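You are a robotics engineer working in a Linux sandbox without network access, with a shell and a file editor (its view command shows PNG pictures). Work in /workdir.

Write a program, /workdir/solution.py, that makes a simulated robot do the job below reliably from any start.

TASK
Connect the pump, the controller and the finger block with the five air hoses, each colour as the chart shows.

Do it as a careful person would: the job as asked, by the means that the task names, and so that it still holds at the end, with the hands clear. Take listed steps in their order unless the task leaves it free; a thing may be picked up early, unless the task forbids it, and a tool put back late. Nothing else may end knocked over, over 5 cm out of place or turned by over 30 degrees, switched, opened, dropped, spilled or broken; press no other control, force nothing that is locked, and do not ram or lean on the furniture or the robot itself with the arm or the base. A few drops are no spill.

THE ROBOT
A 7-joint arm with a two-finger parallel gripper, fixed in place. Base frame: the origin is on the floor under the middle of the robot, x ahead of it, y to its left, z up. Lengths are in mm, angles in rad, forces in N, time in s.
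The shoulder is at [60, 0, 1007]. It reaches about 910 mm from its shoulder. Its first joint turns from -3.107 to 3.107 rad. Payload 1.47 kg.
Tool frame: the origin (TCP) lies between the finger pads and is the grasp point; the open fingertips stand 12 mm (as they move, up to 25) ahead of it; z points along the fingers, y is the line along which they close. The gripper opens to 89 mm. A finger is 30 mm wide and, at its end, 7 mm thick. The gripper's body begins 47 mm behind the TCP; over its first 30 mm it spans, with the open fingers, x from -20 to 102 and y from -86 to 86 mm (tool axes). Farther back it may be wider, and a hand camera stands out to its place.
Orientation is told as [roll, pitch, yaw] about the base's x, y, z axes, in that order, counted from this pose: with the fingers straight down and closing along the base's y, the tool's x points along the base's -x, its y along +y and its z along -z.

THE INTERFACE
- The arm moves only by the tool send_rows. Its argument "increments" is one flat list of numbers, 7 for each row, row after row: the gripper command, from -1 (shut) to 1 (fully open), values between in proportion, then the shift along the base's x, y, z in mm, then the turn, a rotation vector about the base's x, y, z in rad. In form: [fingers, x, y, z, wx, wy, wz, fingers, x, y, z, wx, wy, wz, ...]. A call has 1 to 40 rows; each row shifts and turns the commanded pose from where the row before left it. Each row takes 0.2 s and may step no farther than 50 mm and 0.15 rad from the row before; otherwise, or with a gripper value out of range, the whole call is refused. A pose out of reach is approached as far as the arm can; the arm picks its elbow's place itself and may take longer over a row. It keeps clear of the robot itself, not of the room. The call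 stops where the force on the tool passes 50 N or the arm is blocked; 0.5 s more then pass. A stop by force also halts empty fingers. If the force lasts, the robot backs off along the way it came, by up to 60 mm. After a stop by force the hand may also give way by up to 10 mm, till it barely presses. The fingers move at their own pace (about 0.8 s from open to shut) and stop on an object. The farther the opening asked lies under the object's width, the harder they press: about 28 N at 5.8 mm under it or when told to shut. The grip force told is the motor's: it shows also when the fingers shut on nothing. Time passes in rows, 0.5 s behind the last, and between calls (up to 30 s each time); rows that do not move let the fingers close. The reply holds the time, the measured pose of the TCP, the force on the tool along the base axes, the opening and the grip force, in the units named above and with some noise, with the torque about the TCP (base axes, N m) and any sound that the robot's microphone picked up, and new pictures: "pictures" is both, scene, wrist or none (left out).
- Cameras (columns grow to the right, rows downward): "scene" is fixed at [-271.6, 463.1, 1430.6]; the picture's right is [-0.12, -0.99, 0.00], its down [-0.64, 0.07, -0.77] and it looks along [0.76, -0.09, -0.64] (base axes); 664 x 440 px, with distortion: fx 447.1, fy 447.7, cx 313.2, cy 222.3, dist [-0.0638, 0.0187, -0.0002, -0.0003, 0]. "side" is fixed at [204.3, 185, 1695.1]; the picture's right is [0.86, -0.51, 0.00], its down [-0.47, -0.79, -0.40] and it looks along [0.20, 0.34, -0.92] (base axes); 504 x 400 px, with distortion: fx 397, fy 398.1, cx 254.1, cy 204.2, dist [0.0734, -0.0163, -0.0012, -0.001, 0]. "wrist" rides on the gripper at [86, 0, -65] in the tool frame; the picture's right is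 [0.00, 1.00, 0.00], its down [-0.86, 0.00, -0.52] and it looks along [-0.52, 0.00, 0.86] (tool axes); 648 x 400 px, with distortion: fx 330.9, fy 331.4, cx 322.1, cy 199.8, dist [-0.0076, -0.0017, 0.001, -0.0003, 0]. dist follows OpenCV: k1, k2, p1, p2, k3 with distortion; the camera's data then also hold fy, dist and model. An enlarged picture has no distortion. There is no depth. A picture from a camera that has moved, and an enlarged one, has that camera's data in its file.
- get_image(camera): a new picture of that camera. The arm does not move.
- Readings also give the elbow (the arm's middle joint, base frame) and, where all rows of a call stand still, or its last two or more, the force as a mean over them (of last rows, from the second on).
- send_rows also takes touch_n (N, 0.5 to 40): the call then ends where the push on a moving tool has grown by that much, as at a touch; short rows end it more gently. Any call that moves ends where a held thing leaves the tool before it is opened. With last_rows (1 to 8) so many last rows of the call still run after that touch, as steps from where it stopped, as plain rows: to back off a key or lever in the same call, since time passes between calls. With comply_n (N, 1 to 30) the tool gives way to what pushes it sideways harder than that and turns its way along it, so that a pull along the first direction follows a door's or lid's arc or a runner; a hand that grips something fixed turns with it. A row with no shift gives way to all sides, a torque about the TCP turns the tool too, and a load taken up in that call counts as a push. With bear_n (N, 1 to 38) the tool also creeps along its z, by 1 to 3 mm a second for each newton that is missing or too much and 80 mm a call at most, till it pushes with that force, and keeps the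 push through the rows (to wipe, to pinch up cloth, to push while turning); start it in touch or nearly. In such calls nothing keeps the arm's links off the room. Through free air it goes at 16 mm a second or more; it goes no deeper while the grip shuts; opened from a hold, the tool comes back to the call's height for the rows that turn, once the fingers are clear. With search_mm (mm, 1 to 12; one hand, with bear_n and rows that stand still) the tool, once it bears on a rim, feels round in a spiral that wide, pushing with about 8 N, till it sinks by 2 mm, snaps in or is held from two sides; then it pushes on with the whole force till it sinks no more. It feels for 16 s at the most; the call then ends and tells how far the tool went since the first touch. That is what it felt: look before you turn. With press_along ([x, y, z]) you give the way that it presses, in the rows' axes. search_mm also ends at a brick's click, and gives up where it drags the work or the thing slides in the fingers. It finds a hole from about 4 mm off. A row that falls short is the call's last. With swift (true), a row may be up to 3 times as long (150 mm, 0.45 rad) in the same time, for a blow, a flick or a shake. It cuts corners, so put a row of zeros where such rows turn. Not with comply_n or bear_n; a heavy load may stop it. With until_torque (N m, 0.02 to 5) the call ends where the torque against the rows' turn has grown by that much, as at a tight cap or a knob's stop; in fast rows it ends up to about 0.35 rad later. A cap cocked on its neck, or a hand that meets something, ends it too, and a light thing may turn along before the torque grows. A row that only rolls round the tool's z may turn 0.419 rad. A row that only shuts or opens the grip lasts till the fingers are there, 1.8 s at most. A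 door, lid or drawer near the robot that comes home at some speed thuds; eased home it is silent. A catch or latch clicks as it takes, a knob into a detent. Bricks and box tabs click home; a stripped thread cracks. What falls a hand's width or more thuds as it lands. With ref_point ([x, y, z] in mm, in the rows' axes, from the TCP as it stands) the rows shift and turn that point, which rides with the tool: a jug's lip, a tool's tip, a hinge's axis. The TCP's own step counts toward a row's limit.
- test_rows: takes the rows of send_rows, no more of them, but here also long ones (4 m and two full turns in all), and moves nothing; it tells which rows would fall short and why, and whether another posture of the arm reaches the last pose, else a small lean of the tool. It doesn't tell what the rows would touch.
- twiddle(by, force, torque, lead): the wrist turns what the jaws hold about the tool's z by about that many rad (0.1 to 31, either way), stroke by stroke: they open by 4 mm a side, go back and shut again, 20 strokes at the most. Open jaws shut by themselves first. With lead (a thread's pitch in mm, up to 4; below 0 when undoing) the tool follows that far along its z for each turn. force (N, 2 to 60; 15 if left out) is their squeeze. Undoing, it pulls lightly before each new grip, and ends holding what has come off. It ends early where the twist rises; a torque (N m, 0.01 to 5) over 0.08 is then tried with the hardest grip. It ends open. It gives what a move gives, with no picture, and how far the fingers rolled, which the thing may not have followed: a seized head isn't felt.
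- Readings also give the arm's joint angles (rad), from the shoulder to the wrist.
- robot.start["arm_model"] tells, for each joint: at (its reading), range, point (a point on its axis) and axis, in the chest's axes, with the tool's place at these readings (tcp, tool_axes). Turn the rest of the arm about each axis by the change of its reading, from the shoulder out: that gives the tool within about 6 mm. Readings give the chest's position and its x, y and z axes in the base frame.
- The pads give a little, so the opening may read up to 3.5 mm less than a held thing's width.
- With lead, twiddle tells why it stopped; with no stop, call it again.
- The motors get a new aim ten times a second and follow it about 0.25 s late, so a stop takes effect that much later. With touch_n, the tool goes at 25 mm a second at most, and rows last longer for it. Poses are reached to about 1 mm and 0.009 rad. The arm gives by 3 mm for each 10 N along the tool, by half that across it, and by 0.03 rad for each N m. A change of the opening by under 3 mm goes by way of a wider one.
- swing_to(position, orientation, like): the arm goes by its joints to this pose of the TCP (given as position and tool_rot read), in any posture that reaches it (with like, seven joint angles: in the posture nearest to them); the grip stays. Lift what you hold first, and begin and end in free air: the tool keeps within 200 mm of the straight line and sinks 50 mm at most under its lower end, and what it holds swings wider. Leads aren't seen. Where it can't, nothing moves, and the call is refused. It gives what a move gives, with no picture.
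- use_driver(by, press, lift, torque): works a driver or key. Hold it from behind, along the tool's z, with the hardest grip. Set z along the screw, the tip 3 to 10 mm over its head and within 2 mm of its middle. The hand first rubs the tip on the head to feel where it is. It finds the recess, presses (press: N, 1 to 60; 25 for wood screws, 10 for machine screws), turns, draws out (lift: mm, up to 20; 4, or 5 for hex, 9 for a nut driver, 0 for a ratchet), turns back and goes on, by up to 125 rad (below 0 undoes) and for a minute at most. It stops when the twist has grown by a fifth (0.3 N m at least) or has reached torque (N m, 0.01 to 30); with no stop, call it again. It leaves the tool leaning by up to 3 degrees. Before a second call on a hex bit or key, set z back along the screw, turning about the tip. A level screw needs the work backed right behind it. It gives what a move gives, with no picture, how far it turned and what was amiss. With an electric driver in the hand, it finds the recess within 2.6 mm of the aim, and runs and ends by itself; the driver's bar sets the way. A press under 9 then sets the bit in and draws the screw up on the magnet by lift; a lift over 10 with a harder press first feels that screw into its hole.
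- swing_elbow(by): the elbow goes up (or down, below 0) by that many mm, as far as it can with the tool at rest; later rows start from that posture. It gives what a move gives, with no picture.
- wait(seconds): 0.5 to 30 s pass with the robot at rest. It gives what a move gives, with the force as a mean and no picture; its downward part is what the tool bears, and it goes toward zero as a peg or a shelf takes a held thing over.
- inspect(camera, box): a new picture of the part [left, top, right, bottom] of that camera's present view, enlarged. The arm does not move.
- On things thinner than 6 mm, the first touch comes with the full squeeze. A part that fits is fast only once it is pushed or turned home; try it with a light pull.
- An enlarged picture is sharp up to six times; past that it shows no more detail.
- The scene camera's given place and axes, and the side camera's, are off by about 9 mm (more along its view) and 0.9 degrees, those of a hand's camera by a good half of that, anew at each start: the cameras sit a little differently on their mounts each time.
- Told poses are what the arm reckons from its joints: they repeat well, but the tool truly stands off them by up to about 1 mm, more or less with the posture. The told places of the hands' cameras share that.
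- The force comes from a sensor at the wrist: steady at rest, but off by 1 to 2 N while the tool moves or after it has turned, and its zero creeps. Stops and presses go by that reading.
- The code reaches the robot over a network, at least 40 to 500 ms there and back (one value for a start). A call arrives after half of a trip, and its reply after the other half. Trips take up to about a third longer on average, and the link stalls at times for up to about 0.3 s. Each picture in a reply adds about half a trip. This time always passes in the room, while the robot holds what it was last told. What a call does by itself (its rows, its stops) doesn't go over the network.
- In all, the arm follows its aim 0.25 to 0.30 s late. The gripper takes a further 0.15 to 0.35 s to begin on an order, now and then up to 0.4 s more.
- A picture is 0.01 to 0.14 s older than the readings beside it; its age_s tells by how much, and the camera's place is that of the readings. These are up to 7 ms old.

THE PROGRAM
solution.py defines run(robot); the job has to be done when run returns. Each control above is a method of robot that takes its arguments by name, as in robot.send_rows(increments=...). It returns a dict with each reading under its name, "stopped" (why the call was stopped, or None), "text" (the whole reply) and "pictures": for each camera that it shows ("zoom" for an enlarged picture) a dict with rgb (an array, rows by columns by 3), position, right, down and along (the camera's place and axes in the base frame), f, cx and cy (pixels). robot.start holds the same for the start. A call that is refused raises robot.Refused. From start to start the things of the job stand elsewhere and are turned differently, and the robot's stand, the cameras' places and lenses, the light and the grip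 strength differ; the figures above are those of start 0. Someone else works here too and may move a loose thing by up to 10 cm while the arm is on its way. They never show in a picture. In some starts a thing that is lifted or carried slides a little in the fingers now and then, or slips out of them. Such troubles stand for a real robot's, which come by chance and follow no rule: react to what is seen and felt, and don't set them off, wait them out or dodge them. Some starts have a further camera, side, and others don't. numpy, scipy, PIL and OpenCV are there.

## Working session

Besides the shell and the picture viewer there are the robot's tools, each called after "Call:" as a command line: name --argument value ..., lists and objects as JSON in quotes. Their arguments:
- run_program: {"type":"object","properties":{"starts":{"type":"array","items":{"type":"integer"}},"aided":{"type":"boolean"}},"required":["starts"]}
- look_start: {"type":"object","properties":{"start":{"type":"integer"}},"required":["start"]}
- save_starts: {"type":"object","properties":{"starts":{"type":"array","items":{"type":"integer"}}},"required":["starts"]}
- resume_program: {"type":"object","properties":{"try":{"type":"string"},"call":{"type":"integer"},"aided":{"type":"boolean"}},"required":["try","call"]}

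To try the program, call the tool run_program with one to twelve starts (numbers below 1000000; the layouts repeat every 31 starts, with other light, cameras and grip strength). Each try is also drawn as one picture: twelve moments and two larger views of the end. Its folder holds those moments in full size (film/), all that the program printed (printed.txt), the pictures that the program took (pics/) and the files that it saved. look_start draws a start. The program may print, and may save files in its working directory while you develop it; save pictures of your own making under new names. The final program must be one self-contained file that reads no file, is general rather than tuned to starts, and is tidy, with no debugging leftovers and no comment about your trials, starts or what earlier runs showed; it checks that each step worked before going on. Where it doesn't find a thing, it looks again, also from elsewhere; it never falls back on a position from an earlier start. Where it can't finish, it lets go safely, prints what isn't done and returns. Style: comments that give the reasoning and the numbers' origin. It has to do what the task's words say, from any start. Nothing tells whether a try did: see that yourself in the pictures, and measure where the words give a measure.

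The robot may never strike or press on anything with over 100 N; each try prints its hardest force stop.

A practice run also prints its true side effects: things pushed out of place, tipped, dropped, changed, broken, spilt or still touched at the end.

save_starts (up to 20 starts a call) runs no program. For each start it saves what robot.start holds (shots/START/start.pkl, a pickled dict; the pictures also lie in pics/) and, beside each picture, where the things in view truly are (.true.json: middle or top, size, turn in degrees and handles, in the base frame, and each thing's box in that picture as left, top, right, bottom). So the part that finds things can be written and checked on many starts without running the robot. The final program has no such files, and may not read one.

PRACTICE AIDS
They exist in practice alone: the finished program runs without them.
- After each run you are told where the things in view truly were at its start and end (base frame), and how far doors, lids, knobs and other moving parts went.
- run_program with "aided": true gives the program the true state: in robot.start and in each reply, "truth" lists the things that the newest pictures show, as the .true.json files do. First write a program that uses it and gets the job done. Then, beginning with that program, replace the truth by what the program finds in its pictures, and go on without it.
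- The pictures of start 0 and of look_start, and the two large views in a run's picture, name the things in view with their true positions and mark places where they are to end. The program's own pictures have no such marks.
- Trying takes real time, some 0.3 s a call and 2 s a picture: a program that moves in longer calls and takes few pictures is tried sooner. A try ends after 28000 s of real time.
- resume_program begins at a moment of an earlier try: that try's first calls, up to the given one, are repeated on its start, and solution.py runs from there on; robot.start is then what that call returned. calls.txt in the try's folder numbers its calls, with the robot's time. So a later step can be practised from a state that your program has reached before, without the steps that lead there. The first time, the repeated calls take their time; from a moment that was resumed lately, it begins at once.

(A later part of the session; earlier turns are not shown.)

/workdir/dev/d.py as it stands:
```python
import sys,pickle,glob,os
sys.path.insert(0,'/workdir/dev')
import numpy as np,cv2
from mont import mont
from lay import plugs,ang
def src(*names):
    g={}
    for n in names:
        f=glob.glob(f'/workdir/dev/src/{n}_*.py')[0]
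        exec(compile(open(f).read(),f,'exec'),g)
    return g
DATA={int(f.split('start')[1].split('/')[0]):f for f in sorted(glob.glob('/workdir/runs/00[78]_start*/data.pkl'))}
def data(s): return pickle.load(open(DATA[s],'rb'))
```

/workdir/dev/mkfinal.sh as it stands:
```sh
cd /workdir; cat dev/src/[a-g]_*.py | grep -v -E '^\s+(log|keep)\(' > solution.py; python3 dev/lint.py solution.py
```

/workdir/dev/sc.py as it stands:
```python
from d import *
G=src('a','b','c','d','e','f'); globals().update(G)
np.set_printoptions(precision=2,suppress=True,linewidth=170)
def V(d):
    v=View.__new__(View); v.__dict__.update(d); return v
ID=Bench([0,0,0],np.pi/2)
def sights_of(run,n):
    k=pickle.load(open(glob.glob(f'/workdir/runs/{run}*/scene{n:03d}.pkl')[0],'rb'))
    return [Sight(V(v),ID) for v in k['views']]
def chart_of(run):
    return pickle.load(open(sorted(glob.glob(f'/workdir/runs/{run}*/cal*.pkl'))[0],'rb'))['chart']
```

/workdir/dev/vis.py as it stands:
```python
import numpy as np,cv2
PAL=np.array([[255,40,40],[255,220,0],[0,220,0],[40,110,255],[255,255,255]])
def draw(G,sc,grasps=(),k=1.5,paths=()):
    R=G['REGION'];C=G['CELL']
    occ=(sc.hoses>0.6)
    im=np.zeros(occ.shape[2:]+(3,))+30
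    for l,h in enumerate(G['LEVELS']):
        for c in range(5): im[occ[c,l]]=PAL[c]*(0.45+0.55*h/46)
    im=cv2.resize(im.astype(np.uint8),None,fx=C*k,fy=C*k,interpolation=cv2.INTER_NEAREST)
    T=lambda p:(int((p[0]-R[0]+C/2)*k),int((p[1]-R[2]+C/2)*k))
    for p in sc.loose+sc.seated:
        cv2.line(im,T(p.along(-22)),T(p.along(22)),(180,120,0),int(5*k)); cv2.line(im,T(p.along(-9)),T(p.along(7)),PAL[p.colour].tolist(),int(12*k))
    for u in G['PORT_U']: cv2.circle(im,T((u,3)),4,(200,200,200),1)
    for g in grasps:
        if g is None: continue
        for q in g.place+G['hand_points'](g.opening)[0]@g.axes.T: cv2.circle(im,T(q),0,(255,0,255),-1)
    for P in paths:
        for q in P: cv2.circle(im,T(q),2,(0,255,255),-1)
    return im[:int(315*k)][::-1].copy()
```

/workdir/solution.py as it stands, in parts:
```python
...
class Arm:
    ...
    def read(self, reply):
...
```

```bash
cd /workdir; sed -n 240,480p dev/src/g_job.py
```

```text
        self.move(place - [0, 2, 0], axes, step=1.2, rest=3)
        log("pull %.1f N, back %.1f" % (arm.force @ self.bench.axes[:, 1], home - self.depth(tip)))
        fast = home - self.depth(tip) < 1.5
        self.move(*self.tool())
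        return fast

    def plug_in(self, port, held, held_axes):
        """Put the held plug into a port. held and held_axes are its expected pose in the tool frame."""
        grip_lean = self.leans[self.chart[port]]
        # After a miss, aim a little aside; the height is what the picture tells least well.
        for aside in ((0, 0, 0), (0, 0, 1.5), (0, 0, -1.5), (1.3, 0, 0), (-1.3, 0, 0)):
            if not self.holding():
                return False
            place, axes = self.tool()
            view = self.arm.zoom(self.bench.to_base(place + axes @ held + [0, 4, 3]), 3.2)
            view = view.seen_from(self.bench.origin, self.bench.axes)
            middle, plug, match = find_held_plug(view, place + axes @ held, axes @ held_axes)
            mouth, port_match = find_port(view, port)
            log("held", (plug.T @ (middle - place - axes @ held)).round(2), (plug.T @ turn_between(axes @ held_axes, plug)).round(3), "%.2f" % match, "port", (mouth - [PORT_U[port], 0, PORT_H]).round(2), "%.2f" % port_match)
            keep("zoom", view=view, held=place + axes @ held, axes=axes @ held_axes, port=port, tool=(place, axes))
            held, held_axes = axes.T @ (middle - place), axes.T @ plug
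            tip = held + NOZZLE[1] * held_axes[:, 0]
            level = np.arcsin(-held_axes[2, 0])    # the lean at which the plug is level
            upright = plug_axes(0.0) @ tool_axes(0, np.clip(level, MOST_LEAN, LEAST_LEAN), 0)
            fingers_short = (upright @ (tip - [-15, 0, FINGER_REACH]))[1] - SEATED_DEPTH
            if match >= 0.45:    # should it have to be gripped anew, its hose will tilt it in the same way
                self.leans[self.chart[port]] = np.clip(grip_lean + LEAN - level, MOST_LEAN, LEAST_LEAN)
            if match < 0.45 or fingers_short < 0.5 or not MOST_LEAN - 0.05 < level < LEAST_LEAN + 0.08:
                log("slid", level, fingers_short)
                return False    # it has slid too far in the fingers
            if port_match < 0.5:    # a hose hides the ring, but the other ports fix the row to 1 mm
                mouth = PORTS[port]
            goal = mouth + aside - upright @ tip
            self.settle(goal - [0, 3.5, 0], upright)
            self.shift([0, 9, 0], step=0.9, touch_n=5)    # this ends on the port's face, or inside at its catch
            log("aligned", "[]", "level %.2f" % level, "touch", (self.tool()[0] + self.tool()[1] @ tip - mouth).round(1), (self.bench.axes.T @ self.arm.force).round(1))
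            if self.depth(tip) > 1.5 and self.push_home(tip):
                return True
            if not self.move(goal - [0, STAND_OFF, 0], upright, step=4, touch_n=15):
                return False    # it sticks in the port, where the next survey finds it
            self.arm.move(rest=2)
        return False

    # -------- the steps to choose from

    def connect(self, scene, plug, grasps, port):
        """Pick a plug up and put it into a port."""
        log("== %s %.0f -> %s" % (COLOURS[plug.colour], plug.middle[0], PORT_NAMES[port]))
        onward = [self.port_pose(port, -STAND_OFF), self.port_pose(port, SEATED_DEPTH)]
        grasp = self.in_reach(grasps, onward)
        if not grasp:    # in front of its port its hose will point it the right way
            return self.park(scene, plug, grasps, near=np.array([PORT_U[port], -50, 0]))
        if self.pick(plug, grasp, onward):
            self.deliver(scene, plug, port, lambda: self.carry(*onward[0]))

    def deliver(self, scene, plug, port, bring):
        """Bring the plug that has just been gripped to its port and put it in, or else lay it down."""
        place, axes = self.tool()
        held = axes.T @ (plug.middle - place) * [1, 0, 1]
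        lean = np.arcsin(-axes[:, 2] @ plug.axis)
        if bring() and self.plug_in(port, held, tool_axes(0, lean, 0).T):
            self.clicked.add(port)
            self.moves.clear()
            self.drags[plug.colour].clear()
            self.leans[plug.colour] = LEAN
        elif self.holding() and self.depth(held) < -NOZZLE[1] - 5:
            return self.lay_down(parking_place(scene, plug, self.chart, (), near=self.tool()[0]))
        self.withdraw(22)

    def grip_in_port(self, port, depth):
        """Grip a plug that sits so deep in its port. Gives the plug, or None."""
        depth = min(depth, SEATED_DEPTH)
        droop = 0.2 * (1 - depth / SEATED_DEPTH)    # its hose weighs it down as far as the hole's play allows
        middle = PORTS[port] + (depth - NOZZLE[1]) * plug_axes(0.0, droop)[:, 0]
        plug = Plug(self.chart[port], middle, 0.0, droop)
        grasp = Grasp(plug.middle, plug.axes, LEAN, GRIP_AT, 0, 22)
        if self.hover(grasp, []) and self.grip(grasp, 2 * BARREL[2]):
            return plug
        self.withdraw(22)
        return None

    def replug(self, scene, port, depth):
        """Draw out a plug that is in its port but has not clicked, and put it in anew: pushing would jam it."""
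        log("== replug", PORT_NAMES[port], depth)

        def draw_out():
            # Friction alone holds a plug against 4 to 9 N; one that stands 12 N has clicked in unheard.
            if self.shift([0, -depth - 4, 0], step=1.2, touch_n=12):
                return self.move(*self.port_pose(port, -STAND_OFF), step=8, rest=2)
            if self.holding():
                self.clicked.add(port)
            return False

        plug = self.grip_in_port(port, depth)
        if plug:
            self.deliver(scene, plug, port, draw_out)

    def all_home(self):
        """Look at each plug closely, as a tug on its hose may have drawn it out a little, and press such ones home."""
        gaps = {}
        for port in range(10)[::-1 if self.tool()[0][0] > PORT_U.mean() else 1]:
            self.look_down(PORT_U[port], -40)
            view = self.arm.zoom(self.bench.to_base(Plug.seated(0, port).middle), 6)
            gaps[port] = find_gap(view.seen_from(self.bench.origin, self.bench.axes), port)
            keep("gap", view=view.seen_from(self.bench.origin, self.bench.axes), port=port)
        short = [port for port, gap in gaps.items() if gap > 0.5]    # the picture tells it to about 0.5 mm
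        for port in short:
            log("== press", PORT_NAMES[port], gaps[port])
            self.presses[port] += 1
            if gaps[port] > 2.2 or self.presses[port] > 2:    # the catch has let go, or it jams
                self.clicked.discard(port)
            elif self.grip_in_port(port, SEATED_DEPTH - gaps[port]):
                self.shift([0, gaps[port] + 6, 0], step=1.2, touch_n=13)
                self.withdraw(22)
        if any(self.presses[port] > 4 for port in short):
            raise GiveUp("a plug does not go all the way in")
        return not short

    def park(self, scene, plug, grasps, coming=(), near=None):
        """Move a plug to where it will be easier to get at, turned towards the boxes as far as the wrist allows."""
        for heading in np.array([0, 0.3, 0.6, 1.0]) * plug.heading:
            spot = parking_place(scene, plug, self.chart, coming, heading, near)
            pose = Grasp(spot.middle, spot.axes, LEAN, GRIP_AT, 0, 22)
            onward = [(pose.place, pose.axes), (np.r_[pose.place[:2], HOVER_H], pose.axes)]
            grasp = self.in_reach(grasps, onward)
            if grasp:
                break
        log("== park %s %.0f ->" % (COLOURS[plug.colour], plug.middle[0]), spot.middle.round(), round(heading, 2))
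        self.moves[plug.colour] += 1
        if self.pick(plug, grasp or grasps[0], onward):
            self.lay_down(spot)

    def drag(self, scene, plugs, coming=(), worth=np.inf):
        """Draw one of these plugs clear by its hose. False if there is no way that costs less than it is worth."""
        drags = [(best_drag(scene, plug, self.chart, coming, self.failed, self.drags[plug.colour]), plug.colour)
                 for plug in plugs]
        drags = [(*drag, colour) for drag, colour in drags if drag and drag[0] < worth]
        if not drags:
            return False
        _, grasp, shift, colour = min(drags, key=lambda drag: drag[0])
        log("== drag %s by" % COLOURS[colour], shift.round(), "at", grasp.target.round(), "cost %.2f" % min(d[0] for d in drags))
        sight = self.hover(grasp, [(grasp.place + shift, grasp.axes)])
        stretch = grasp.target + np.outer(np.linspace(-8, 8, 5), grasp.axes[:, 0] * [1, 1, 0])
        still_there = sight and sight.view.sample(sight.colours, stretch)[:, colour].mean() > 0.3
        # If hoses lie so close that one could not be gripped alone, drawing two together at least stirs them.
        self.hose_missed = not (still_there and self.grip(grasp, 2 * HOSE_RADIUS, 2 * HOSE_RADIUS * self.hose_missed))
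        if not self.hose_missed:
            self.moves[colour] += 1
            self.drags[colour].append(shift)
            self.shift(DRAG_LIFT * UP, step=8)
            self.shift(shift, step=3.5, touch_n=5)
            self.shift((5 - DRAG_LIFT - grasp.tip_height) * UP, step=3, touch_n=3)
        else:
            self.failed.append(grasp)
        self.withdraw(13)
        return True

    def act(self, scene):
        """Do the one thing that brings the job on best."""
        grasps = {plug: barrel_grasps(scene, plug, self.failed, self.leans[plug.colour]) for plug in scene.loose}
        costs = {plug: found[0].cost if found else np.inf for plug, found in grasps.items()}
        log(" ".join("%s%.0f,%.0f,%.0f°%s:%.2f" % (COLOURS[p.colour][0], *p.middle[:2], np.degrees(p.heading), "^%.0f" % p.middle[2] if p.middle[2] > 9 else "", g) for p, g in costs.items()))
        keep("draw", scene=scene, grasps=[g[0] for g in grasps.values() if g])

        # Free the plugs that no other step would free, before more hoses come to lie over them.
        stuck = [plug for plug in scene.loose if costs[plug] > AWKWARD
                 and (costs[plug] == np.inf or any(covering(plug, port) > 0.3 for port in self.clicked))
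                 and not any(crowds(other, plug) and costs[other] <= AWKWARD for other in scene.loose)]
        # One that its seated partner presses along the boxes only gets harder to reach.
        wedged = [plug for plug in stuck
                  if along_boxes(plug) and any(other.colour == plug.colour for other in scene.seated)]
        if self.drag(scene, stuck, worth=1.3) or self.drag(scene, wedged, worth=3.0):
            return
        first_cost = [min(costs[plug], 5) + 0.3 * max(self.moves[plug.colour] - 1, 0) for plug in scene.loose]
        plug, port = plan_order(scene, self.chart, self.clicked, first_cost)
        # Pushing past a hose is worth a try where a drag would be still more awkward.
        if costs[plug] > AWKWARD and self.drag(scene, [plug], worth=costs[plug] + 1.5) or not grasps[plug]:
            return
        for other in scene.loose:
            if other is not plug and covering(other, port) > 0.6 and self.moves[other.colour] < 2:
                if costs[other] <= AWKWARD:
                    return self.park(scene, other, grasps[other], [port])
                if not crowds(plug, other) and self.drag(scene, [other], [port], worth=2.0):
                    return
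        self.connect(scene, plug, grasps[plug], port)

    def work(self):
        """Look, do one step, and look again, till all ten plugs have clicked and show in their ports."""
        self.find_bench()
        self.find_chart()
        keep("cal", bench=self.bench, seen=self.calibration.seen, chart=self.chart)
        fruitless = 0    # looks since the last plug went in
        for _ in range(160):
            scene, depths = self.survey(fruitless)
            missing = 10 - len(scene.loose) - len(depths)
            log("in ports", " ".join("%s:%.1f" % (PORT_NAMES[p], d) for p, d in depths.items()), "MISSING %d" % missing if missing else "")
            keep("scene", scene=scene, missing=missing, errors=self.arm.errors)
            # A plug that does not show in its port has come out, if its colour has one plug too many otherwise.
            count = collections.Counter([plug.colour for plug in scene.loose]
                                        + [self.chart[port] for port in {*depths, *self.clicked}])
            self.clicked = {port for port in self.clicked if port in depths or count[self.chart[port]] <= 2}
            done, unsure = len(self.clicked), [port for port in depths if port not in self.clicked]
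            if unsure:
                self.replug(scene, unsure[0], depths[unsure[0]])
            elif len(depths) == 10:
                if self.all_home():
                    return
            elif not missing:
                self.act(scene)
            elif fruitless:    # a look from other places has not found it either
                unseen = {self.chart[port] for port in self.clicked - set(depths)}
                lost = [end for end in scene.lost_ends() if end.colour not in unseen]
                # What lies loose may be what hides it, so go on with that in between.
                if (fruitless % 2 == 0 or not self.drag(scene, lost)) and scene.loose:
                    self.act(scene)
            fruitless = 0 if len(self.clicked) > done else fruitless + 1
            if fruitless > 36:
                break
        raise GiveUp("no way was found to get the remaining plugs in")

    def clear_hand(self):
        """Let go of whatever is held, and rise over the boxes."""
        if self.bench is not None:
            self.withdraw(max(self.arm.opening, 22))
            self.shift(max(220 - self.tool()[0][2], 0) * UP)


def run(robot):
    job = Job(robot)
    try:
        job.work()
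        print("All ten plugs are in their ports.")
    except (GiveUp, robot.Refused) as reason:
        left = [PORT_NAMES[port] for port in range(10) if port not in job.clicked]
        print(f"Not done: {reason}. Ports not connected: {', '.join(left) or 'none'}.")
    job.clear_hand()
```

```bash
cd /workdir; sh dev/mkfinal.sh; cp solution.py dev/final_b.py; cp -r dev/src dev/src_038; wc -l solution.py; grep -n -E "open\(|log\(|keep\(|pickle|truth" solution.py; python3 -c "import ast;ast.parse(open('solution.py').read());print('ok')"
```

```text
unused top: []
unused attrs: set()
1695 lines
1694 solution.py
ok
```

Call:
run_program --starts '[210,209,190,203,204,212]'

```text
start 210: the program ran to its end; ended at 651 s after 286 calls; force stops 0; side effects: none; picture: runs/038_start210/film.png
truly, at the start (base frame, mm): red air hose middle [273.0, 420.0, 743.0]; red hose plug middle [362.0, 525.0, 746.0], turned -50.0 degrees; red hose plug middle [392.0, 489.0, 746.0], turned -50.0 degrees; yellow air hose middle [149.0, 404.0, 743.0]; yellow hose plug middle [239.0, 508.0, 746.0], turned -50.0 degrees; yellow hose plug middle [268.0, 473.0, 746.0], turned -50.0 degrees; blue air hose middle [496.0, 171.0, 743.0]; blue hose plug middle [594.0, 268.0, 746.0], turned -55.0 degrees; blue hose plug middle [620.0, 231.0, 746.0], turned -55.0 degrees; green air hose middle [376.0, 333.0, 743.0]; green hose plug middle [439.0, 454.0, 746.0], turned -36.0 degrees; green hose plug middle [477.0, 428.0, 746.0], turned -36.0 degrees; white air hose middle [434.0, 288.0, 743.0]; white hose plug middle [508.0, 404.0, 746.0], turned -43.0 degrees; white hose plug middle [541.0, 372.0, 746.0], turned -43.0 degrees; finger core middle [10.0, 653.0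, 767.0], turned -45.0 degrees
truly, at the end (base frame, mm): red air hose middle [278.0, 476.0, 764.0]; red hose plug middle [312.0, 626.0, 785.0], turned -45.0 degrees; red hose plug middle [410.0, 528.0, 785.0], turned -46.0 degrees; yellow air hose middle [291.0, 463.0, 763.0]; yellow hose plug middle [343.0, 595.0, 784.0], turned -45.0 degrees; yellow hose plug middle [440.0, 498.0, 785.0], turned -46.0 degrees; blue air hose middle [473.0, 291.0, 765.0]; blue hose plug middle [475.0, 462.0, 785.0], turned -45.0 degrees; blue hose plug middle [628.0, 310.0, 785.0], turned -45.0 degrees; green air hose middle [486.0, 277.0, 766.0]; green hose plug middle [505.0, 433.0, 785.0], turned -45.0 degrees; green hose plug middle [658.0, 280.0, 785.0], turned -45.0 degrees; white air hose middle [473.0, 278.0, 760.0]; white hose plug middle [535.0, 403.0, 785.0], turned -45.0 degrees; white hose plug middle [598.0, 340.0, 785.0], turned -45.0 degrees; vent riser middle [91.0, 727.0, 775.0], turned -45.0 degrees
All ten plugs are in their ports.

start 209: the program ran to its end; ended at 982 s after 358 calls; force stops 0; side effects: none; picture: runs/038_start209/film.png
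truly, at the start (base frame, mm): red air hose middle [212.0, 405.0, 744.0]; red hose plug middle [333.0, 468.0, 746.0], turned -72.0 degrees; red hose plug middle [349.0, 424.0, 746.0], turned -71.0 degrees; yellow air hose middle [214.0, 418.0, 746.0]; yellow hose plug middle [231.0, 553.0, 746.0], turned -16.0 degrees; yellow hose plug middle [274.0, 542.0, 747.0], turned -23.0 degrees; blue air hose middle [471.0, 186.0, 743.0]; blue hose plug middle [565.0, 287.0, 746.0], turned -53.0 degrees; blue hose plug middle [593.0, 250.0, 746.0], turned -53.0 degrees; green air hose middle [325.0, 347.0, 743.0]; green hose plug middle [435.0, 430.0, 746.0], turned -63.0 degrees; green hose plug middle [456.0, 389.0, 746.0], turned -63.0 degrees; white air hose middle [408.0, 248.0, 743.0]; white hose plug middle [492.0, 356.0, 746.0], turned -47.0 degrees; white hose plug middle [523.0, 322.0, 746.0], turned -47.0 degrees; hose chart middle [652.0, 608.0, 956.0], turned -46.0 degrees
truly, at the end (base frame, mm): red air hose middle [278.0, 491.0, 763.0]; red hose plug middle [410.0, 528.0, 784.0], turned -46.0 degrees; red hose plug middle [312.0, 626.0, 785.0], turned -45.0 degrees; yellow air hose middle [294.0, 459.0, 763.0]; yellow hose plug middle [343.0, 595.0, 785.0], turned -46.0 degrees; yellow hose plug middle [440.0, 498.0, 784.0], turned -46.0 degrees; blue air hose middle [472.0, 291.0, 764.0]; blue hose plug middle [476.0, 462.0, 785.0], turned -43.0 degrees; blue hose plug middle [628.0, 310.0, 785.0], turned -46.0 degrees; green air hose middle [484.0, 279.0, 766.0]; green hose plug middle [505.0, 433.0, 785.0], turned -46.0 degrees; green hose plug middle [657.0, 280.0, 785.0], turned -47.0 degrees; white air hose middle [477.0, 274.0, 761.0]; white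 hose plug middle [534.0, 403.0, 785.0], turned -46.0 degrees; white hose plug middle [598.0, 340.0, 784.0], turned -45.0 degrees; hose chart middle [652.0, 608.0, 956.0], turned -46.0 degrees
All ten plugs are in their ports.

start 190: the program ran to its end; ended at 1121 s after 463 calls; force stops 0; side effects: none; picture: runs/038_start190/film.png
truly, at the start (base frame, mm): red air hose middle [185.0, 349.0, 744.0]; red hose plug middle [304.0, 411.0, 746.0], turned -71.0 degrees; red hose plug middle [317.0, 391.0, 746.0], turned -66.0 degrees; yellow air hose middle [142.0, 394.0, 744.0]; yellow hose plug middle [233.0, 498.0, 746.0], turned -51.0 degrees; yellow hose plug middle [258.0, 464.0, 746.0], turned -48.0 degrees; blue air hose middle [484.0, 150.0, 743.0]; blue hose plug middle [576.0, 238.0, 749.0], turned -62.0 degrees; blue hose plug middle [569.0, 257.0, 746.0], turned -31.0 degrees; green air hose middle [290.0, 328.0, 743.0]; green hose plug middle [400.0, 409.0, 746.0], turned -63.0 degrees; green hose plug middle [421.0, 368.0, 746.0], turned -63.0 degrees; white air hose middle [465.0, 195.0, 746.0]; white hose plug middle [460.0, 333.0, 746.0], turned -3.0 degrees; white hose plug middle [485.0, 328.0, 746.0], turned 0.0 degrees; finger core middle [-25.0, 618.0, 767.0], turned -45.0 degrees
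truly, at the end (base frame, mm): red air hose middle [239.0, 443.0, 764.0]; red hose plug middle [277.0, 590.0, 785.0], turned -44.0 degrees; red hose plug middle [375.0, 492.0, 785.0], turned -45.0 degrees; yellow air hose middle [254.0, 430.0, 762.0]; yellow hose plug middle [308.0, 560.0, 785.0], turned -46.0 degrees; yellow hose plug middle [404.0, 463.0, 785.0], turned -46.0 degrees; blue air hose middle [439.0, 273.0, 767.0]; blue hose plug middle [593.0, 275.0, 785.0], turned -45.0 degrees; blue hose plug middle [440.0, 427.0, 784.0], turned -44.0 degrees; green air hose middle [457.0, 233.0, 767.0]; green hose plug middle [470.0, 397.0, 785.0], turned -44.0 degrees; green hose plug middle [622.0, 245.0, 785.0], turned -45.0 degrees; white air hose middle [445.0, 244.0, 765.0]; white hose plug middle [499.0, 368.0, 785.0], turned 135.0 degrees; white hose plug middle [563.0, 304.0, 785.0], turned 135.0 degrees; hose chart middle [655.0, 554.0, 956.0], turned -47.0 degrees
All ten plugs are in their ports.

start 203: the program ran to its end; ended at 776 s after 325 calls; force stops 0; side effects: none; picture: runs/038_start203/film.png
truly, at the start (base frame, mm): red air hose middle [182.0, 466.0, 743.0]; red hose plug middle [301.0, 537.0, 746.0], turned -64.0 degrees; red hose plug middle [314.0, 497.0, 746.0], turned -70.0 degrees; yellow air hose middle [126.0, 420.0, 747.0]; yellow hose plug middle [148.0, 549.0, 746.0], turned -178.0 degrees; yellow hose plug middle [126.0, 560.0, 747.0], turned 173.0 degrees; blue air hose middle [403.0, 190.0, 743.0]; blue hose plug middle [488.0, 299.0, 746.0], turned -48.0 degrees; blue hose plug middle [519.0, 265.0, 746.0], turned -48.0 degrees; green air hose middle [200.0, 375.0, 745.0]; green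 hose plug middle [328.0, 424.0, 746.0], turned -78.0 degrees; green hose plug middle [338.0, 385.0, 746.0], turned -77.0 degrees; white air hose middle [348.0, 291.0, 743.0]; white hose plug middle [430.0, 402.0, 746.0], turned -46.0 degrees; white hose plug middle [462.0, 368.0, 746.0], turned -46.0 degrees; hose chart middle [588.0, 628.0, 956.0], turned -45.0 degrees
truly, at the end (base frame, mm): red air hose middle [217.0, 471.0, 761.0]; red hose plug middle [241.0, 626.0, 784.0], turned -46.0 degrees; red hose plug middle [339.0, 528.0, 784.0], turned -46.0 degrees; yellow air hose middle [229.0, 465.0, 768.0]; yellow hose plug middle [272.0, 595.0, 785.0], turned 135.0 degrees; yellow hose plug middle [369.0, 498.0, 785.0], turned 134.0 degrees; blue air hose middle [422.0, 309.0, 779.0]; blue hose plug middle [404.0, 462.0, 785.0], turned -44.0 degrees; blue hose plug middle [557.0, 309.0, 785.0], turned -44.0 degrees; green air hose middle [417.0, 275.0, 767.0]; green hose plug middle [434.0, 432.0, 785.0], turned -45.0 degrees; green hose plug middle [587.0, 280.0, 785.0], turned -47.0 degrees; white air hose middle [403.0, 276.0, 760.0]; white hose plug middle [464.0, 403.0, 784.0], turned -45.0 degrees; white hose plug middle [528.0, 339.0, 784.0], turned -45.0 degrees; vent riser middle [20.0, 727.0, 775.0], turned -45.0 degrees
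All ten plugs are in their ports.

start 204: the program ran to its end; ended at 732 s after 336 calls; force stops 0; side effects: none; picture: runs/038_start204/film.png
truly, at the start (base frame, mm): red air hose middle [243.0, 344.0, 743.0]; red hose plug middle [310.0, 461.0, 746.0], turned -38.0 degrees; red hose plug middle [324.0, 452.0, 746.0], turned -28.0 degrees; yellow air hose middle [209.0, 412.0, 743.0]; yellow hose plug middle [271.0, 535.0, 746.0], turned -36.0 degrees; yellow hose plug middle [308.0, 507.0, 746.0], turned -36.0 degrees; blue air hose middle [453.0, 183.0, 743.0]; blue hose plug middle [554.0, 281.0, 746.0], turned -76.0 degrees; blue hose plug middle [565.0, 236.0, 746.0], turned -76.0 degrees; green air hose middle [282.0, 312.0, 745.0]; green hose plug middle [396.0, 402.0, 746.0], turned -58.0 degrees; green hose plug middle [404.0, 352.0, 746.0], turned -54.0 degrees; white air hose middle [382.0, 190.0, 743.0]; white hose plug middle [451.0, 309.0, 746.0], turned -40.0 degrees; white hose plug middle [487.0, 279.0, 746.0], turned -40.0 degrees
truly, at the end (base frame, mm): red air hose middle [238.0, 445.0, 763.0]; red hose plug middle [277.0, 590.0, 785.0], turned -44.0 degrees; red hose plug middle [375.0, 492.0, 784.0], turned -45.0 degrees; yellow air hose middle [253.0, 431.0, 763.0]; yellow hose plug middle [307.0, 559.0, 784.0], turned -45.0 degrees; yellow hose plug middle [405.0, 463.0, 784.0], turned -45.0 degrees; blue air hose middle [443.0, 251.0, 767.0]; blue hose plug middle [440.0, 427.0, 784.0], turned -45.0 degrees; blue hose plug middle [593.0, 275.0, 785.0], turned -45.0 degrees; green air hose middle [454.0, 238.0, 765.0]; green hose plug middle [470.0, 397.0, 784.0], turned -45.0 degrees; green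 hose plug middle [622.0, 245.0, 785.0], turned -45.0 degrees; white air hose middle [434.0, 246.0, 760.0]; white hose plug middle [499.0, 368.0, 784.0], turned -45.0 degrees; white hose plug middle [563.0, 304.0, 784.0], turned -45.0 degrees; vent riser middle [55.0, 692.0, 775.0], turned -45.0 degrees
All ten plugs are in their ports.

start 212: the program ran to its end; ended at 1725 s after 691 calls; force stops 0; side effects: none; picture: runs/038_start212/film.png
truly, at the start (base frame, mm): red air hose middle [214.0, 482.0, 746.0]; red hose plug middle [327.0, 539.0, 747.0], turned 124.0 degrees; red hose plug middle [351.0, 504.0, 748.0], turned 95.0 degrees; yellow air hose middle [289.0, 484.0, 744.0]; yellow hose plug middle [309.0, 623.0, 746.0], turned -18.0 degrees; yellow hose plug middle [366.0, 598.0, 746.0], turned -21.0 degrees; blue air hose middle [499.0, 221.0, 743.0]; blue hose plug middle [577.0, 335.0, 746.0], turned -44.0 degrees; blue hose plug middle [610.0, 302.0, 746.0], turned -44.0 degrees; green air hose middle [302.0, 388.0, 744.0]; green hose plug middle [392.0, 477.0, 747.0], turned -58.0 degrees; green hose plug middle [419.0, 470.0, 746.0], turned -49.0 degrees; white air hose middle [464.0, 324.0, 743.0]; white hose plug middle [544.0, 435.0, 746.0], turned -45.0 degrees; white hose plug middle [576.0, 403.0, 746.0], turned -45.0 degrees; finger core middle [10.0, 724.0, 767.0], turned -45.0 degrees
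truly, at the end (base frame, mm): red air hose middle [275.0, 563.0, 769.0]; red hose plug middle [312.0, 697.0, 785.0], turned 135.0 degrees; red hose plug middle [410.0, 599.0, 785.0], turned 134.0 degrees; yellow air hose middle [351.0, 493.0, 754.0]; yellow hose plug middle [344.0, 665.0, 785.0], turned -43.0 degrees; yellow hose plug middle [423.0, 559.0, 747.0], turned -4.0 degrees; blue air hose middle [493.0, 292.0, 756.0]; blue hose plug middle [424.0, 436.0, 749.0], turned 1.0 degrees; blue hose plug middle [628.0, 381.0, 784.0], turned -46.0 degrees; green air hose middle [486.0, 385.0, 767.0]; green hose plug middle [657.0, 351.0, 785.0], turned -48.0 degrees; green hose plug middle [505.0, 503.0, 784.0], turned -44.0 degrees; white air hose middle [480.0, 343.0, 759.0]; white hose plug middle [535.0, 474.0, 785.0], turned -45.0 degrees; white hose plug middle [598.0, 410.0, 785.0], turned -45.0 degrees; hose chart middle [625.0, 687.0, 956.0], turned -52.0 degrees
Not done: no way was found to get the remaining plugs in. Ports not connected: V, 1.
```

View /workdir/runs/038_start212/film.png

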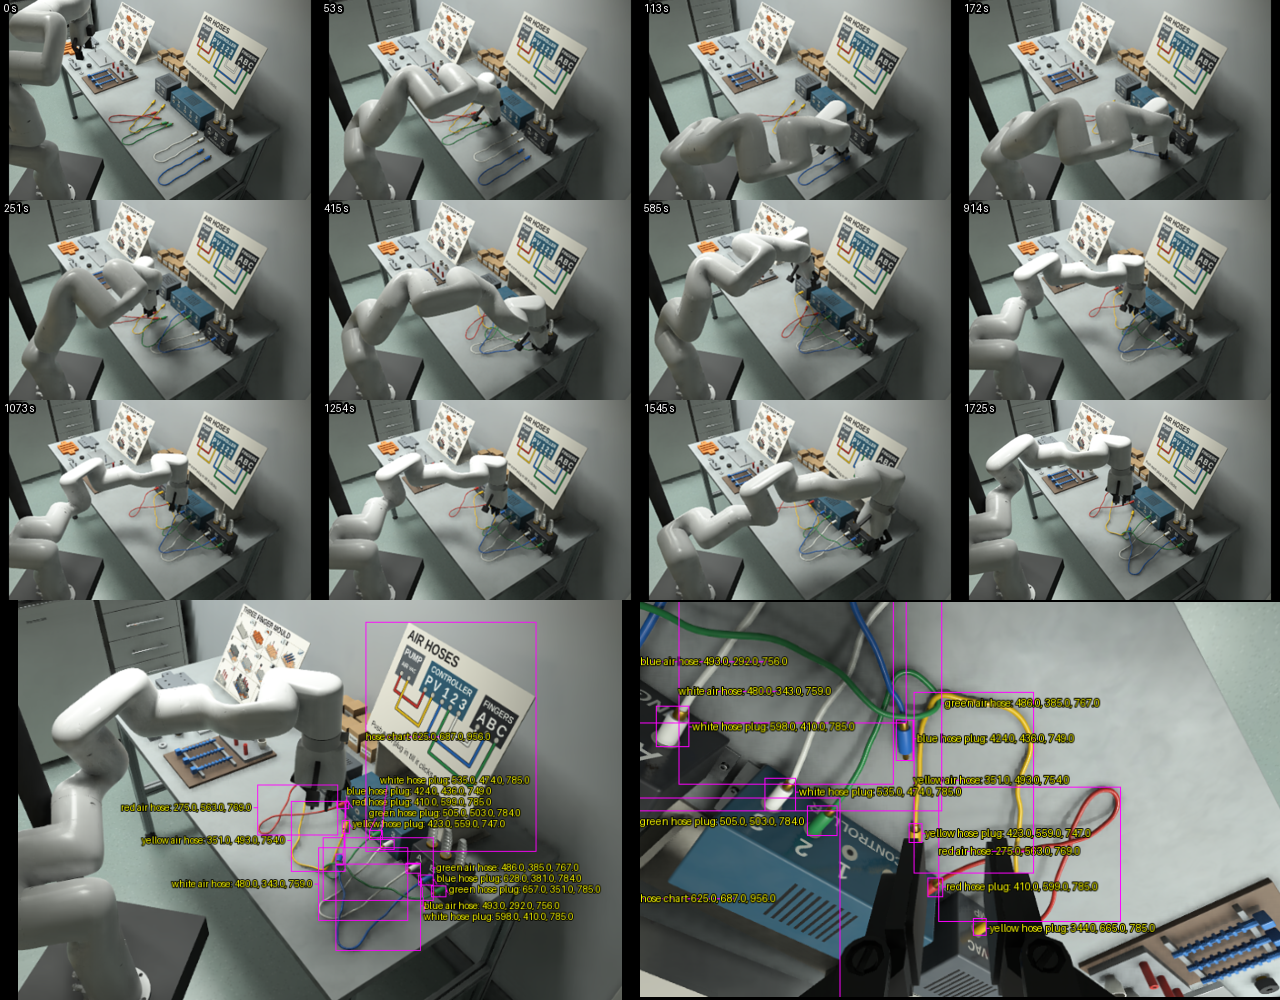

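```bash
cd /workdir; ls runs/038_start212 | head; ls runs/038_start212/pics | wc -l; cat dev/off.py; sed -n 1,30p runs/038_start212/calls.txt | cut -c1-200
```

```text
calls.txt
film
film.png
pics
printed.txt
solution.py
740
# offline views of a clean-build run, from its saved pictures
from sc import *
import json
def pic(run,n,kind='wrist'):
    f=glob.glob(f'/workdir/runs/{run}*/pics/{n:03d}_{kind}')[0:0] or glob.glob(f'/workdir/runs/{run}*/pics/{n:03d}_{kind}.png')
    d=json.load(open(f[0][:-3]+'json')); d['rgb']=cv2.imread(f[0])[...,::-1].copy(); return d
def shot(run,n):
    d=pic(run,n); return Shot(d,np.array(d['position']),np.zeros((6,7)))
def numbers(run): return sorted(int(os.path.basename(f)[:3]) for f in glob.glob(f'/workdir/runs/{run}*/pics/*_wrist.png'))
def calib(run):
    ns=numbers(run)[1:]
    i,rough=next((i,r) for i,n in enumerate(ns) if (r:=find_row(shot(run,n).told)) is not None)
    c=Calibration(rough)
    for n in ns[i+1:i+6]: c.add(shot(run,n),25)
    c.fit()
    for n in ns[i+7:i+25]: c.add(shot(run,n),12)
    c.fit(); return c
def groups(run,c):
    out=[];cur=[]
    for n in numbers(run)[8:]:
        v=View(pic(run,n)); h=c.bench.from_base(v.place)[2]
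        if h>260 and (not cur or n-cur[-1]<4): cur.append(n)
        else:
            if len(cur)>=4: out.append(cur)
            cur=[n] if h>260 else []
    return out+([cur] if len(cur)>=4 else [])
def sights(run,c,ns): return [Sight(shot(run,n).view(c.errors),c.bench) for n in ns]
def mosaic(S,u0,u1,k=1.0,h=3,f1=-380):
    u,f=np.meshgrid(np.arange(u0,u1,1/k),np.arange(25,f1,-1/k)); P=np.dstack([u,f,np.full_like(u,h)])
    best=np.full(u.shape,-1e9); im=np.zeros(u.shape+(3,),np.uint8)
    for s in S:
        v=s.view; ok=v.sample(s.unhidden,P)>0.9; w=np.where(ok,-np.abs(u-v.place[0]),-1e9)
        g=v.rgb.astype(np.float32); g=np.clip(g/np.median(g.reshape(-1,3),0)*130,0,255).astype(np.uint8)
        m=w>best; im[m]=v.sample(g,P)[m]; best=np.maximum(best,w)
    for x in PORT_U: cv2.circle(im,(int((x-u0)*k),int(25*k)),3,(255,0,255),-1)
    return im
if __name__=='__main__':
    run=sys.argv[1]; u0,u1,a,b,cols=map(int,sys.argv[2:7]); c=calib(run); ims=[]
    for g in groups(run,c):
        if a<=g[0]<=b:
            im=mosaic(sights(run,c,g),u0,u1,1280/cols/(u1-u0),f1=-330); cv2.putText(im,str(g[0]),(3,im.shape[0]-6),0,.6,(255,0,255),2); ims.append(im)
    mont(ims,cols,'/workdir/dev/v/a.png')
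1 2.7 s send_rows
2 5.4 s send_rows
3 7.7 s send_rows
4 9.8 s send_rows
5 12.1 s send_rows
6 13.9 s send_rows
7 16.0 s send_rows
8 19.4 s send_rows
9 23.8 s swing_to
10 24.9 s send_rows
11 26.9 s send_rows
12 28.9 s send_rows
13 46.7 s send_rows
14 47.8 s send_rows
15 51.2 s send_rows
16 52.9 s send_rows
17 56.2 s send_rows
18 57.5 s send_rows
19 58.5 s send_rows
20 60.1 s send_rows
21 63.5 s send_rows
22 63.6 s inspect
23 66.2 s send_rows
24 67.5 s send_rows
25 68.9 s send_rows
26 71.6 s send_rows
27 74.1 s send_rows
28 76.8 s send_rows
29 77.8 s send_rows
30 79.3 s send_rows
```

```bash
cd /workdir/dev; python3 off.py 038_start212 -60 540 0 260 4 && echo ok
```

```text
ok
```

View /workdir/dev/v/a.png

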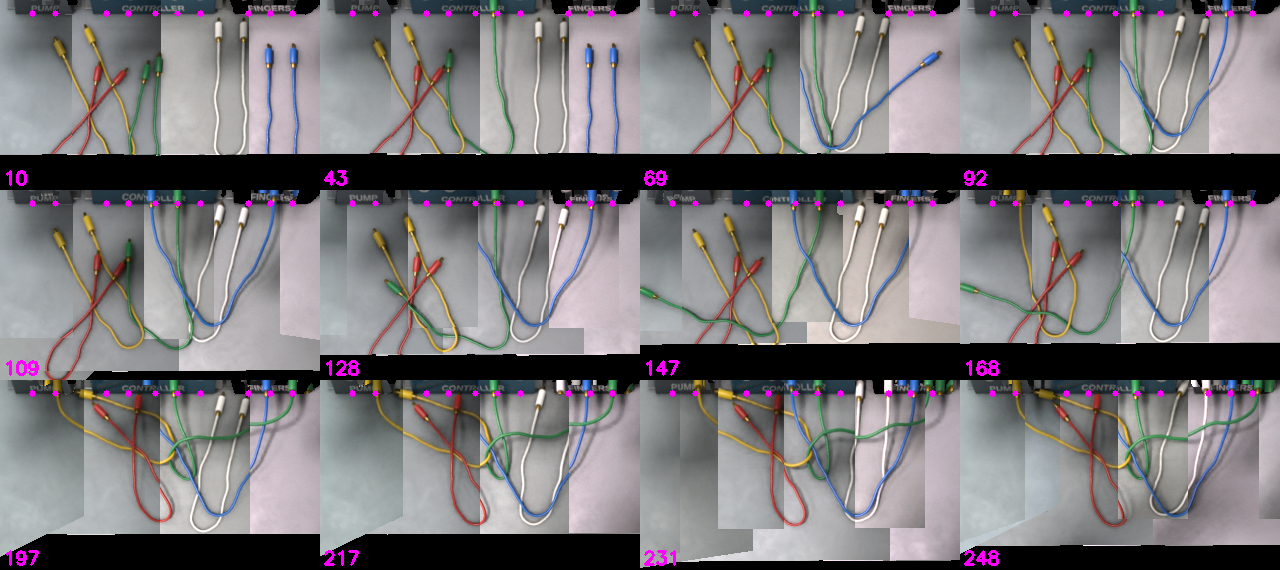

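```bash
cd /workdir/dev; python3 off.py 038_start212 -20 420 245 560 5 && cp v/a.png v/b.png; python3 off.py 038_start212 -20 420 560 1000 5 && echo ok
```

```text
ok
```

View /workdir/dev/v/b.png

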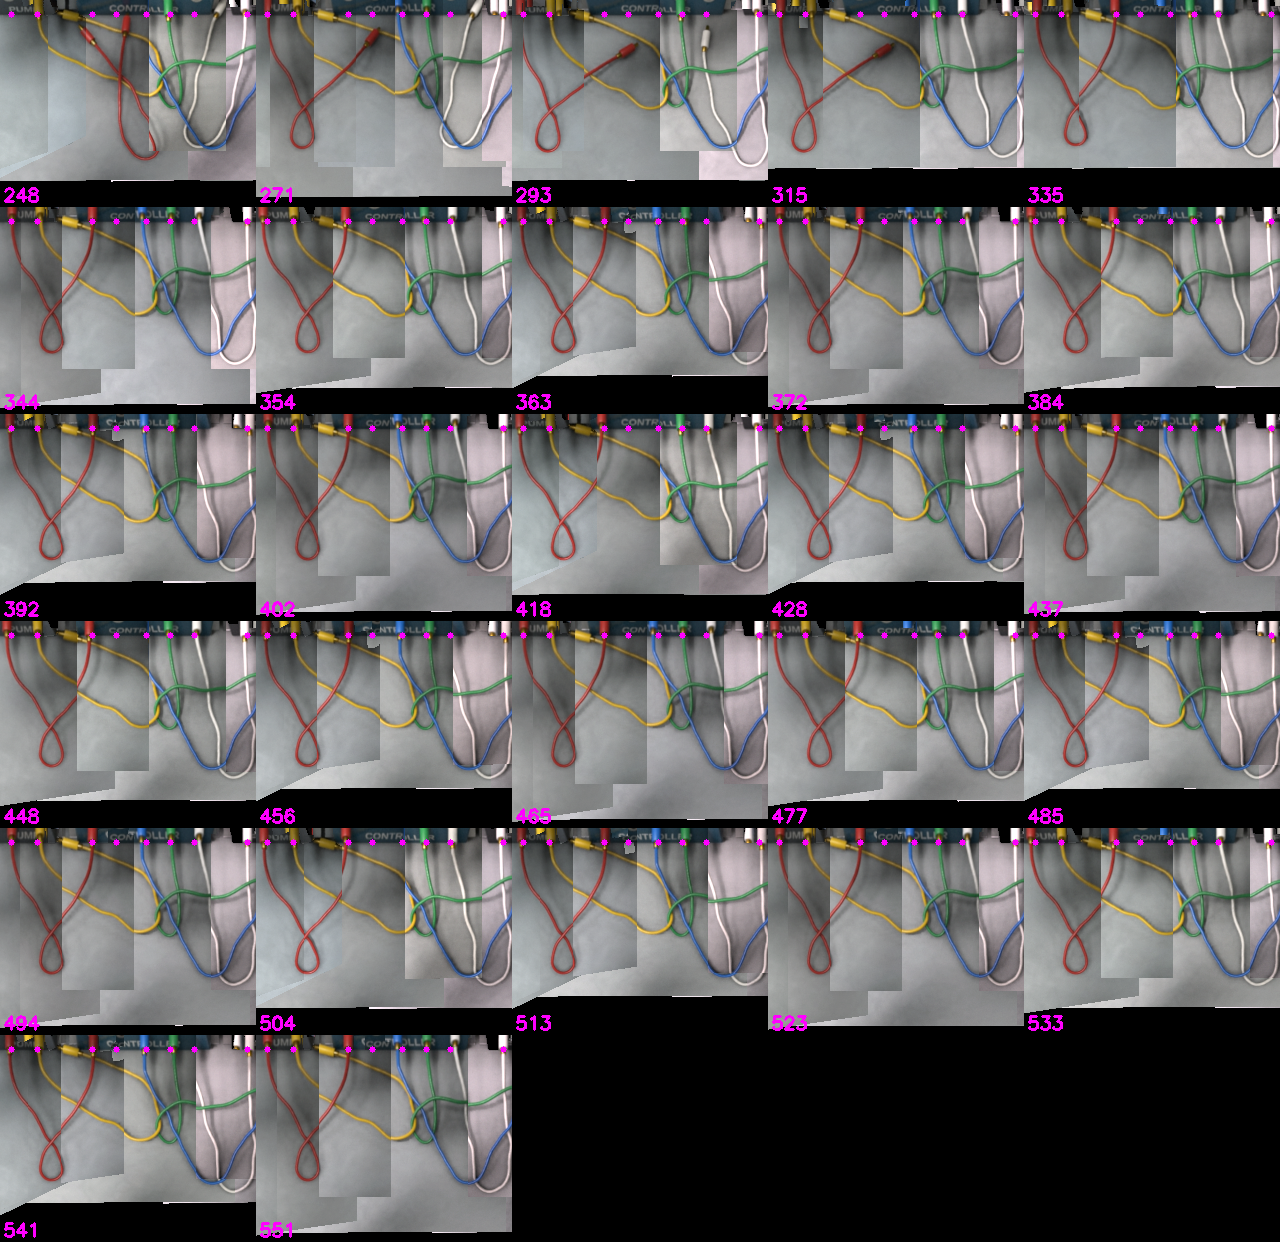

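View /workdir/dev/v/a.png

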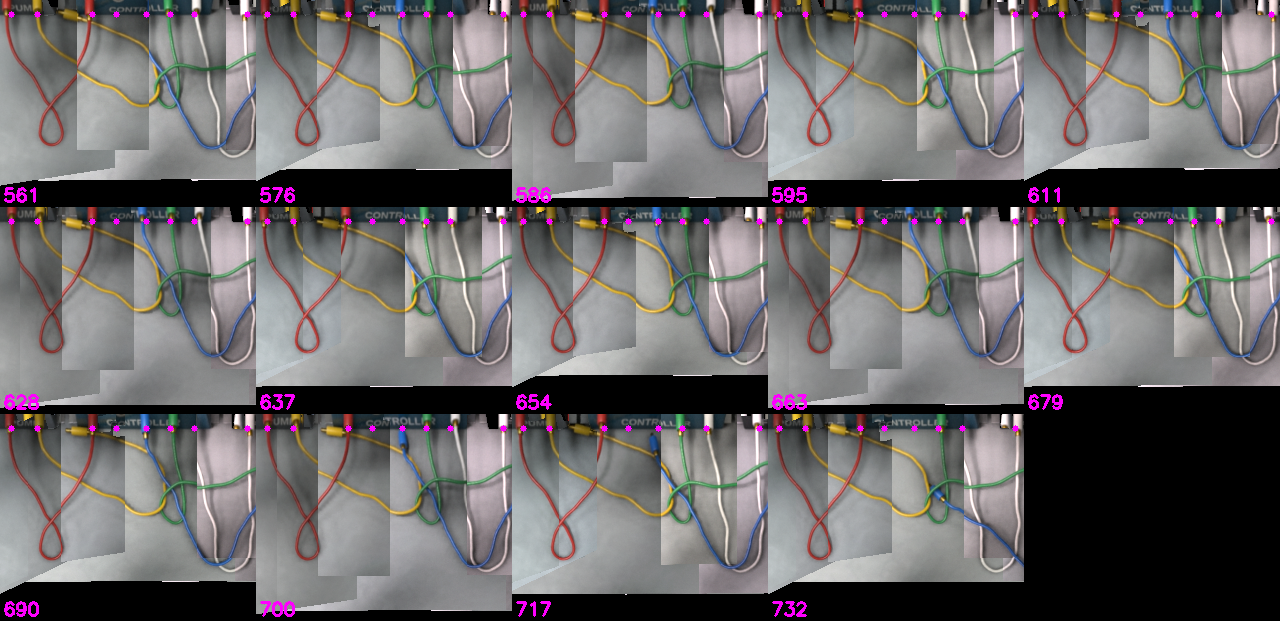

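```bash
cd /workdir/dev; cat t62.py; cat sc.py | head -40; sed -n 318,420p ../runs/038_start212/calls.txt | tr '\n' ';' | sed 's/send_rows/r/g'
```

```text
from off import *
import vis
run=sys.argv[1]; c=calib(run); chart=[0,1,0,1,3,2,4,4,3,2]; ims=[]
for g in groups(run,c):
    if str(g[0]) in sys.argv[2:]:
        S=sights(run,c,g); ports={p:x for p in range(10) if (x:=depth_in_port(S,chart[p],p)) is not None}
        sc=Scene(S,chart,ports); out=[]
        for p in sc.loose:
            gs=barrel_grasps(sc,p); out.append('%s %.0f,%.0f,%.0f %.0f°: %s'%(COLOURS[p.colour],*p.middle,np.degrees(p.heading),'%.2f run %d'%(gs[0].cost,gs[0].run_up) if gs else 'none'))
        print(g[0],' | '.join(out),flush=True)
from d import *
G=src('a','b','c','d','e','f'); globals().update(G)
np.set_printoptions(precision=2,suppress=True,linewidth=170)
def V(d):
    v=View.__new__(View); v.__dict__.update(d); return v
ID=Bench([0,0,0],np.pi/2)
def sights_of(run,n):
    k=pickle.load(open(glob.glob(f'/workdir/runs/{run}*/scene{n:03d}.pkl')[0],'rb'))
    return [Sight(V(v),ID) for v in k['views']]
def chart_of(run):
    return pickle.load(open(sorted(glob.glob(f'/workdir/runs/{run}*/cal*.pkl'))[0],'rb'))['chart']
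318 831.2 s r;319 833.0 s r;320 834.9 s r;321 837.5 s r;322 838.8 s r;323 846.0 s r;324 847.7 s r;325 848.8 s r;326 851.3 s r;327 853.1 s r;328 855.1 s r;329 857.1 s r;330 858.9 s r;331 860.2 s r;332 866.5 s r;333 869.8 s r;334 871.3 s r;335 874.7 s r;336 876.7 s r;337 878.1 s r;338 880.0 s r;339 881.9 s r;340 883.7 s r;341 885.5 s r;342 892.4 s r;343 894.5 s r;344 895.6 s r;345 898.1 s r;346 900.7 s r;347 902.5 s r;348 904.2 s r;349 905.8 s r;350 907.1 s r;351 914.1 s r;352 915.9 s r;353 917.0 s r;354 919.5 s r;355 922.1 s r;356 924.0 s r;357 925.8 s r;358 927.6 s r;359 929.4 s r;360 935.8 s r;361 939.3 s r;362 942.0 s r;363 942.9 s r;364 944.6 s r;365 946.0 s r;366 947.3 s r;367 949.0 s r;368 950.5 s r;369 952.2 s r;370 954.9 s r;371 956.9 s r;372 958.7 s r;373 960.7 s r;374 962.6 s r;375 964.0 s r;376 969.9 s r;377 971.6 s r;378 972.7 s r;379 975.2 s r;380 977.1 s r;381 979.1 s r;382 980.7 s r;383 982.5 s r;384 983.7 s r;385 989.8 s r;386 991.5 s r;387 992.6 s r;388 995.1 s r;389 997.8 s r;390 999.5 s r;391 1001.4 s r;392 1003.2 s r;393 1004.3 s r;394 1011.1 s r;395 1012.8 s r;396 1013.9 s r;397 1016.0 s r;398 1017.6 s r;399 1019.4 s r;400 1021.2 s r;401 1023.0 s r;402 1024.9 s r;403 1030.8 s r;404 1033.0 s r;405 1034.2 s r;406 1036.5 s r;407 1039.1 s r;408 1040.9 s r;409 1042.6 s r;410 1044.2 s r;411 1045.5 s r;412 1051.4 s r;413 1053.0 s r;414 1054.2 s r;415 1057.5 s r;416 1060.1 s r;417 1061.9 s r;418 1063.7 s r;419 1065.5 s r;420 1066.6 s r;
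```

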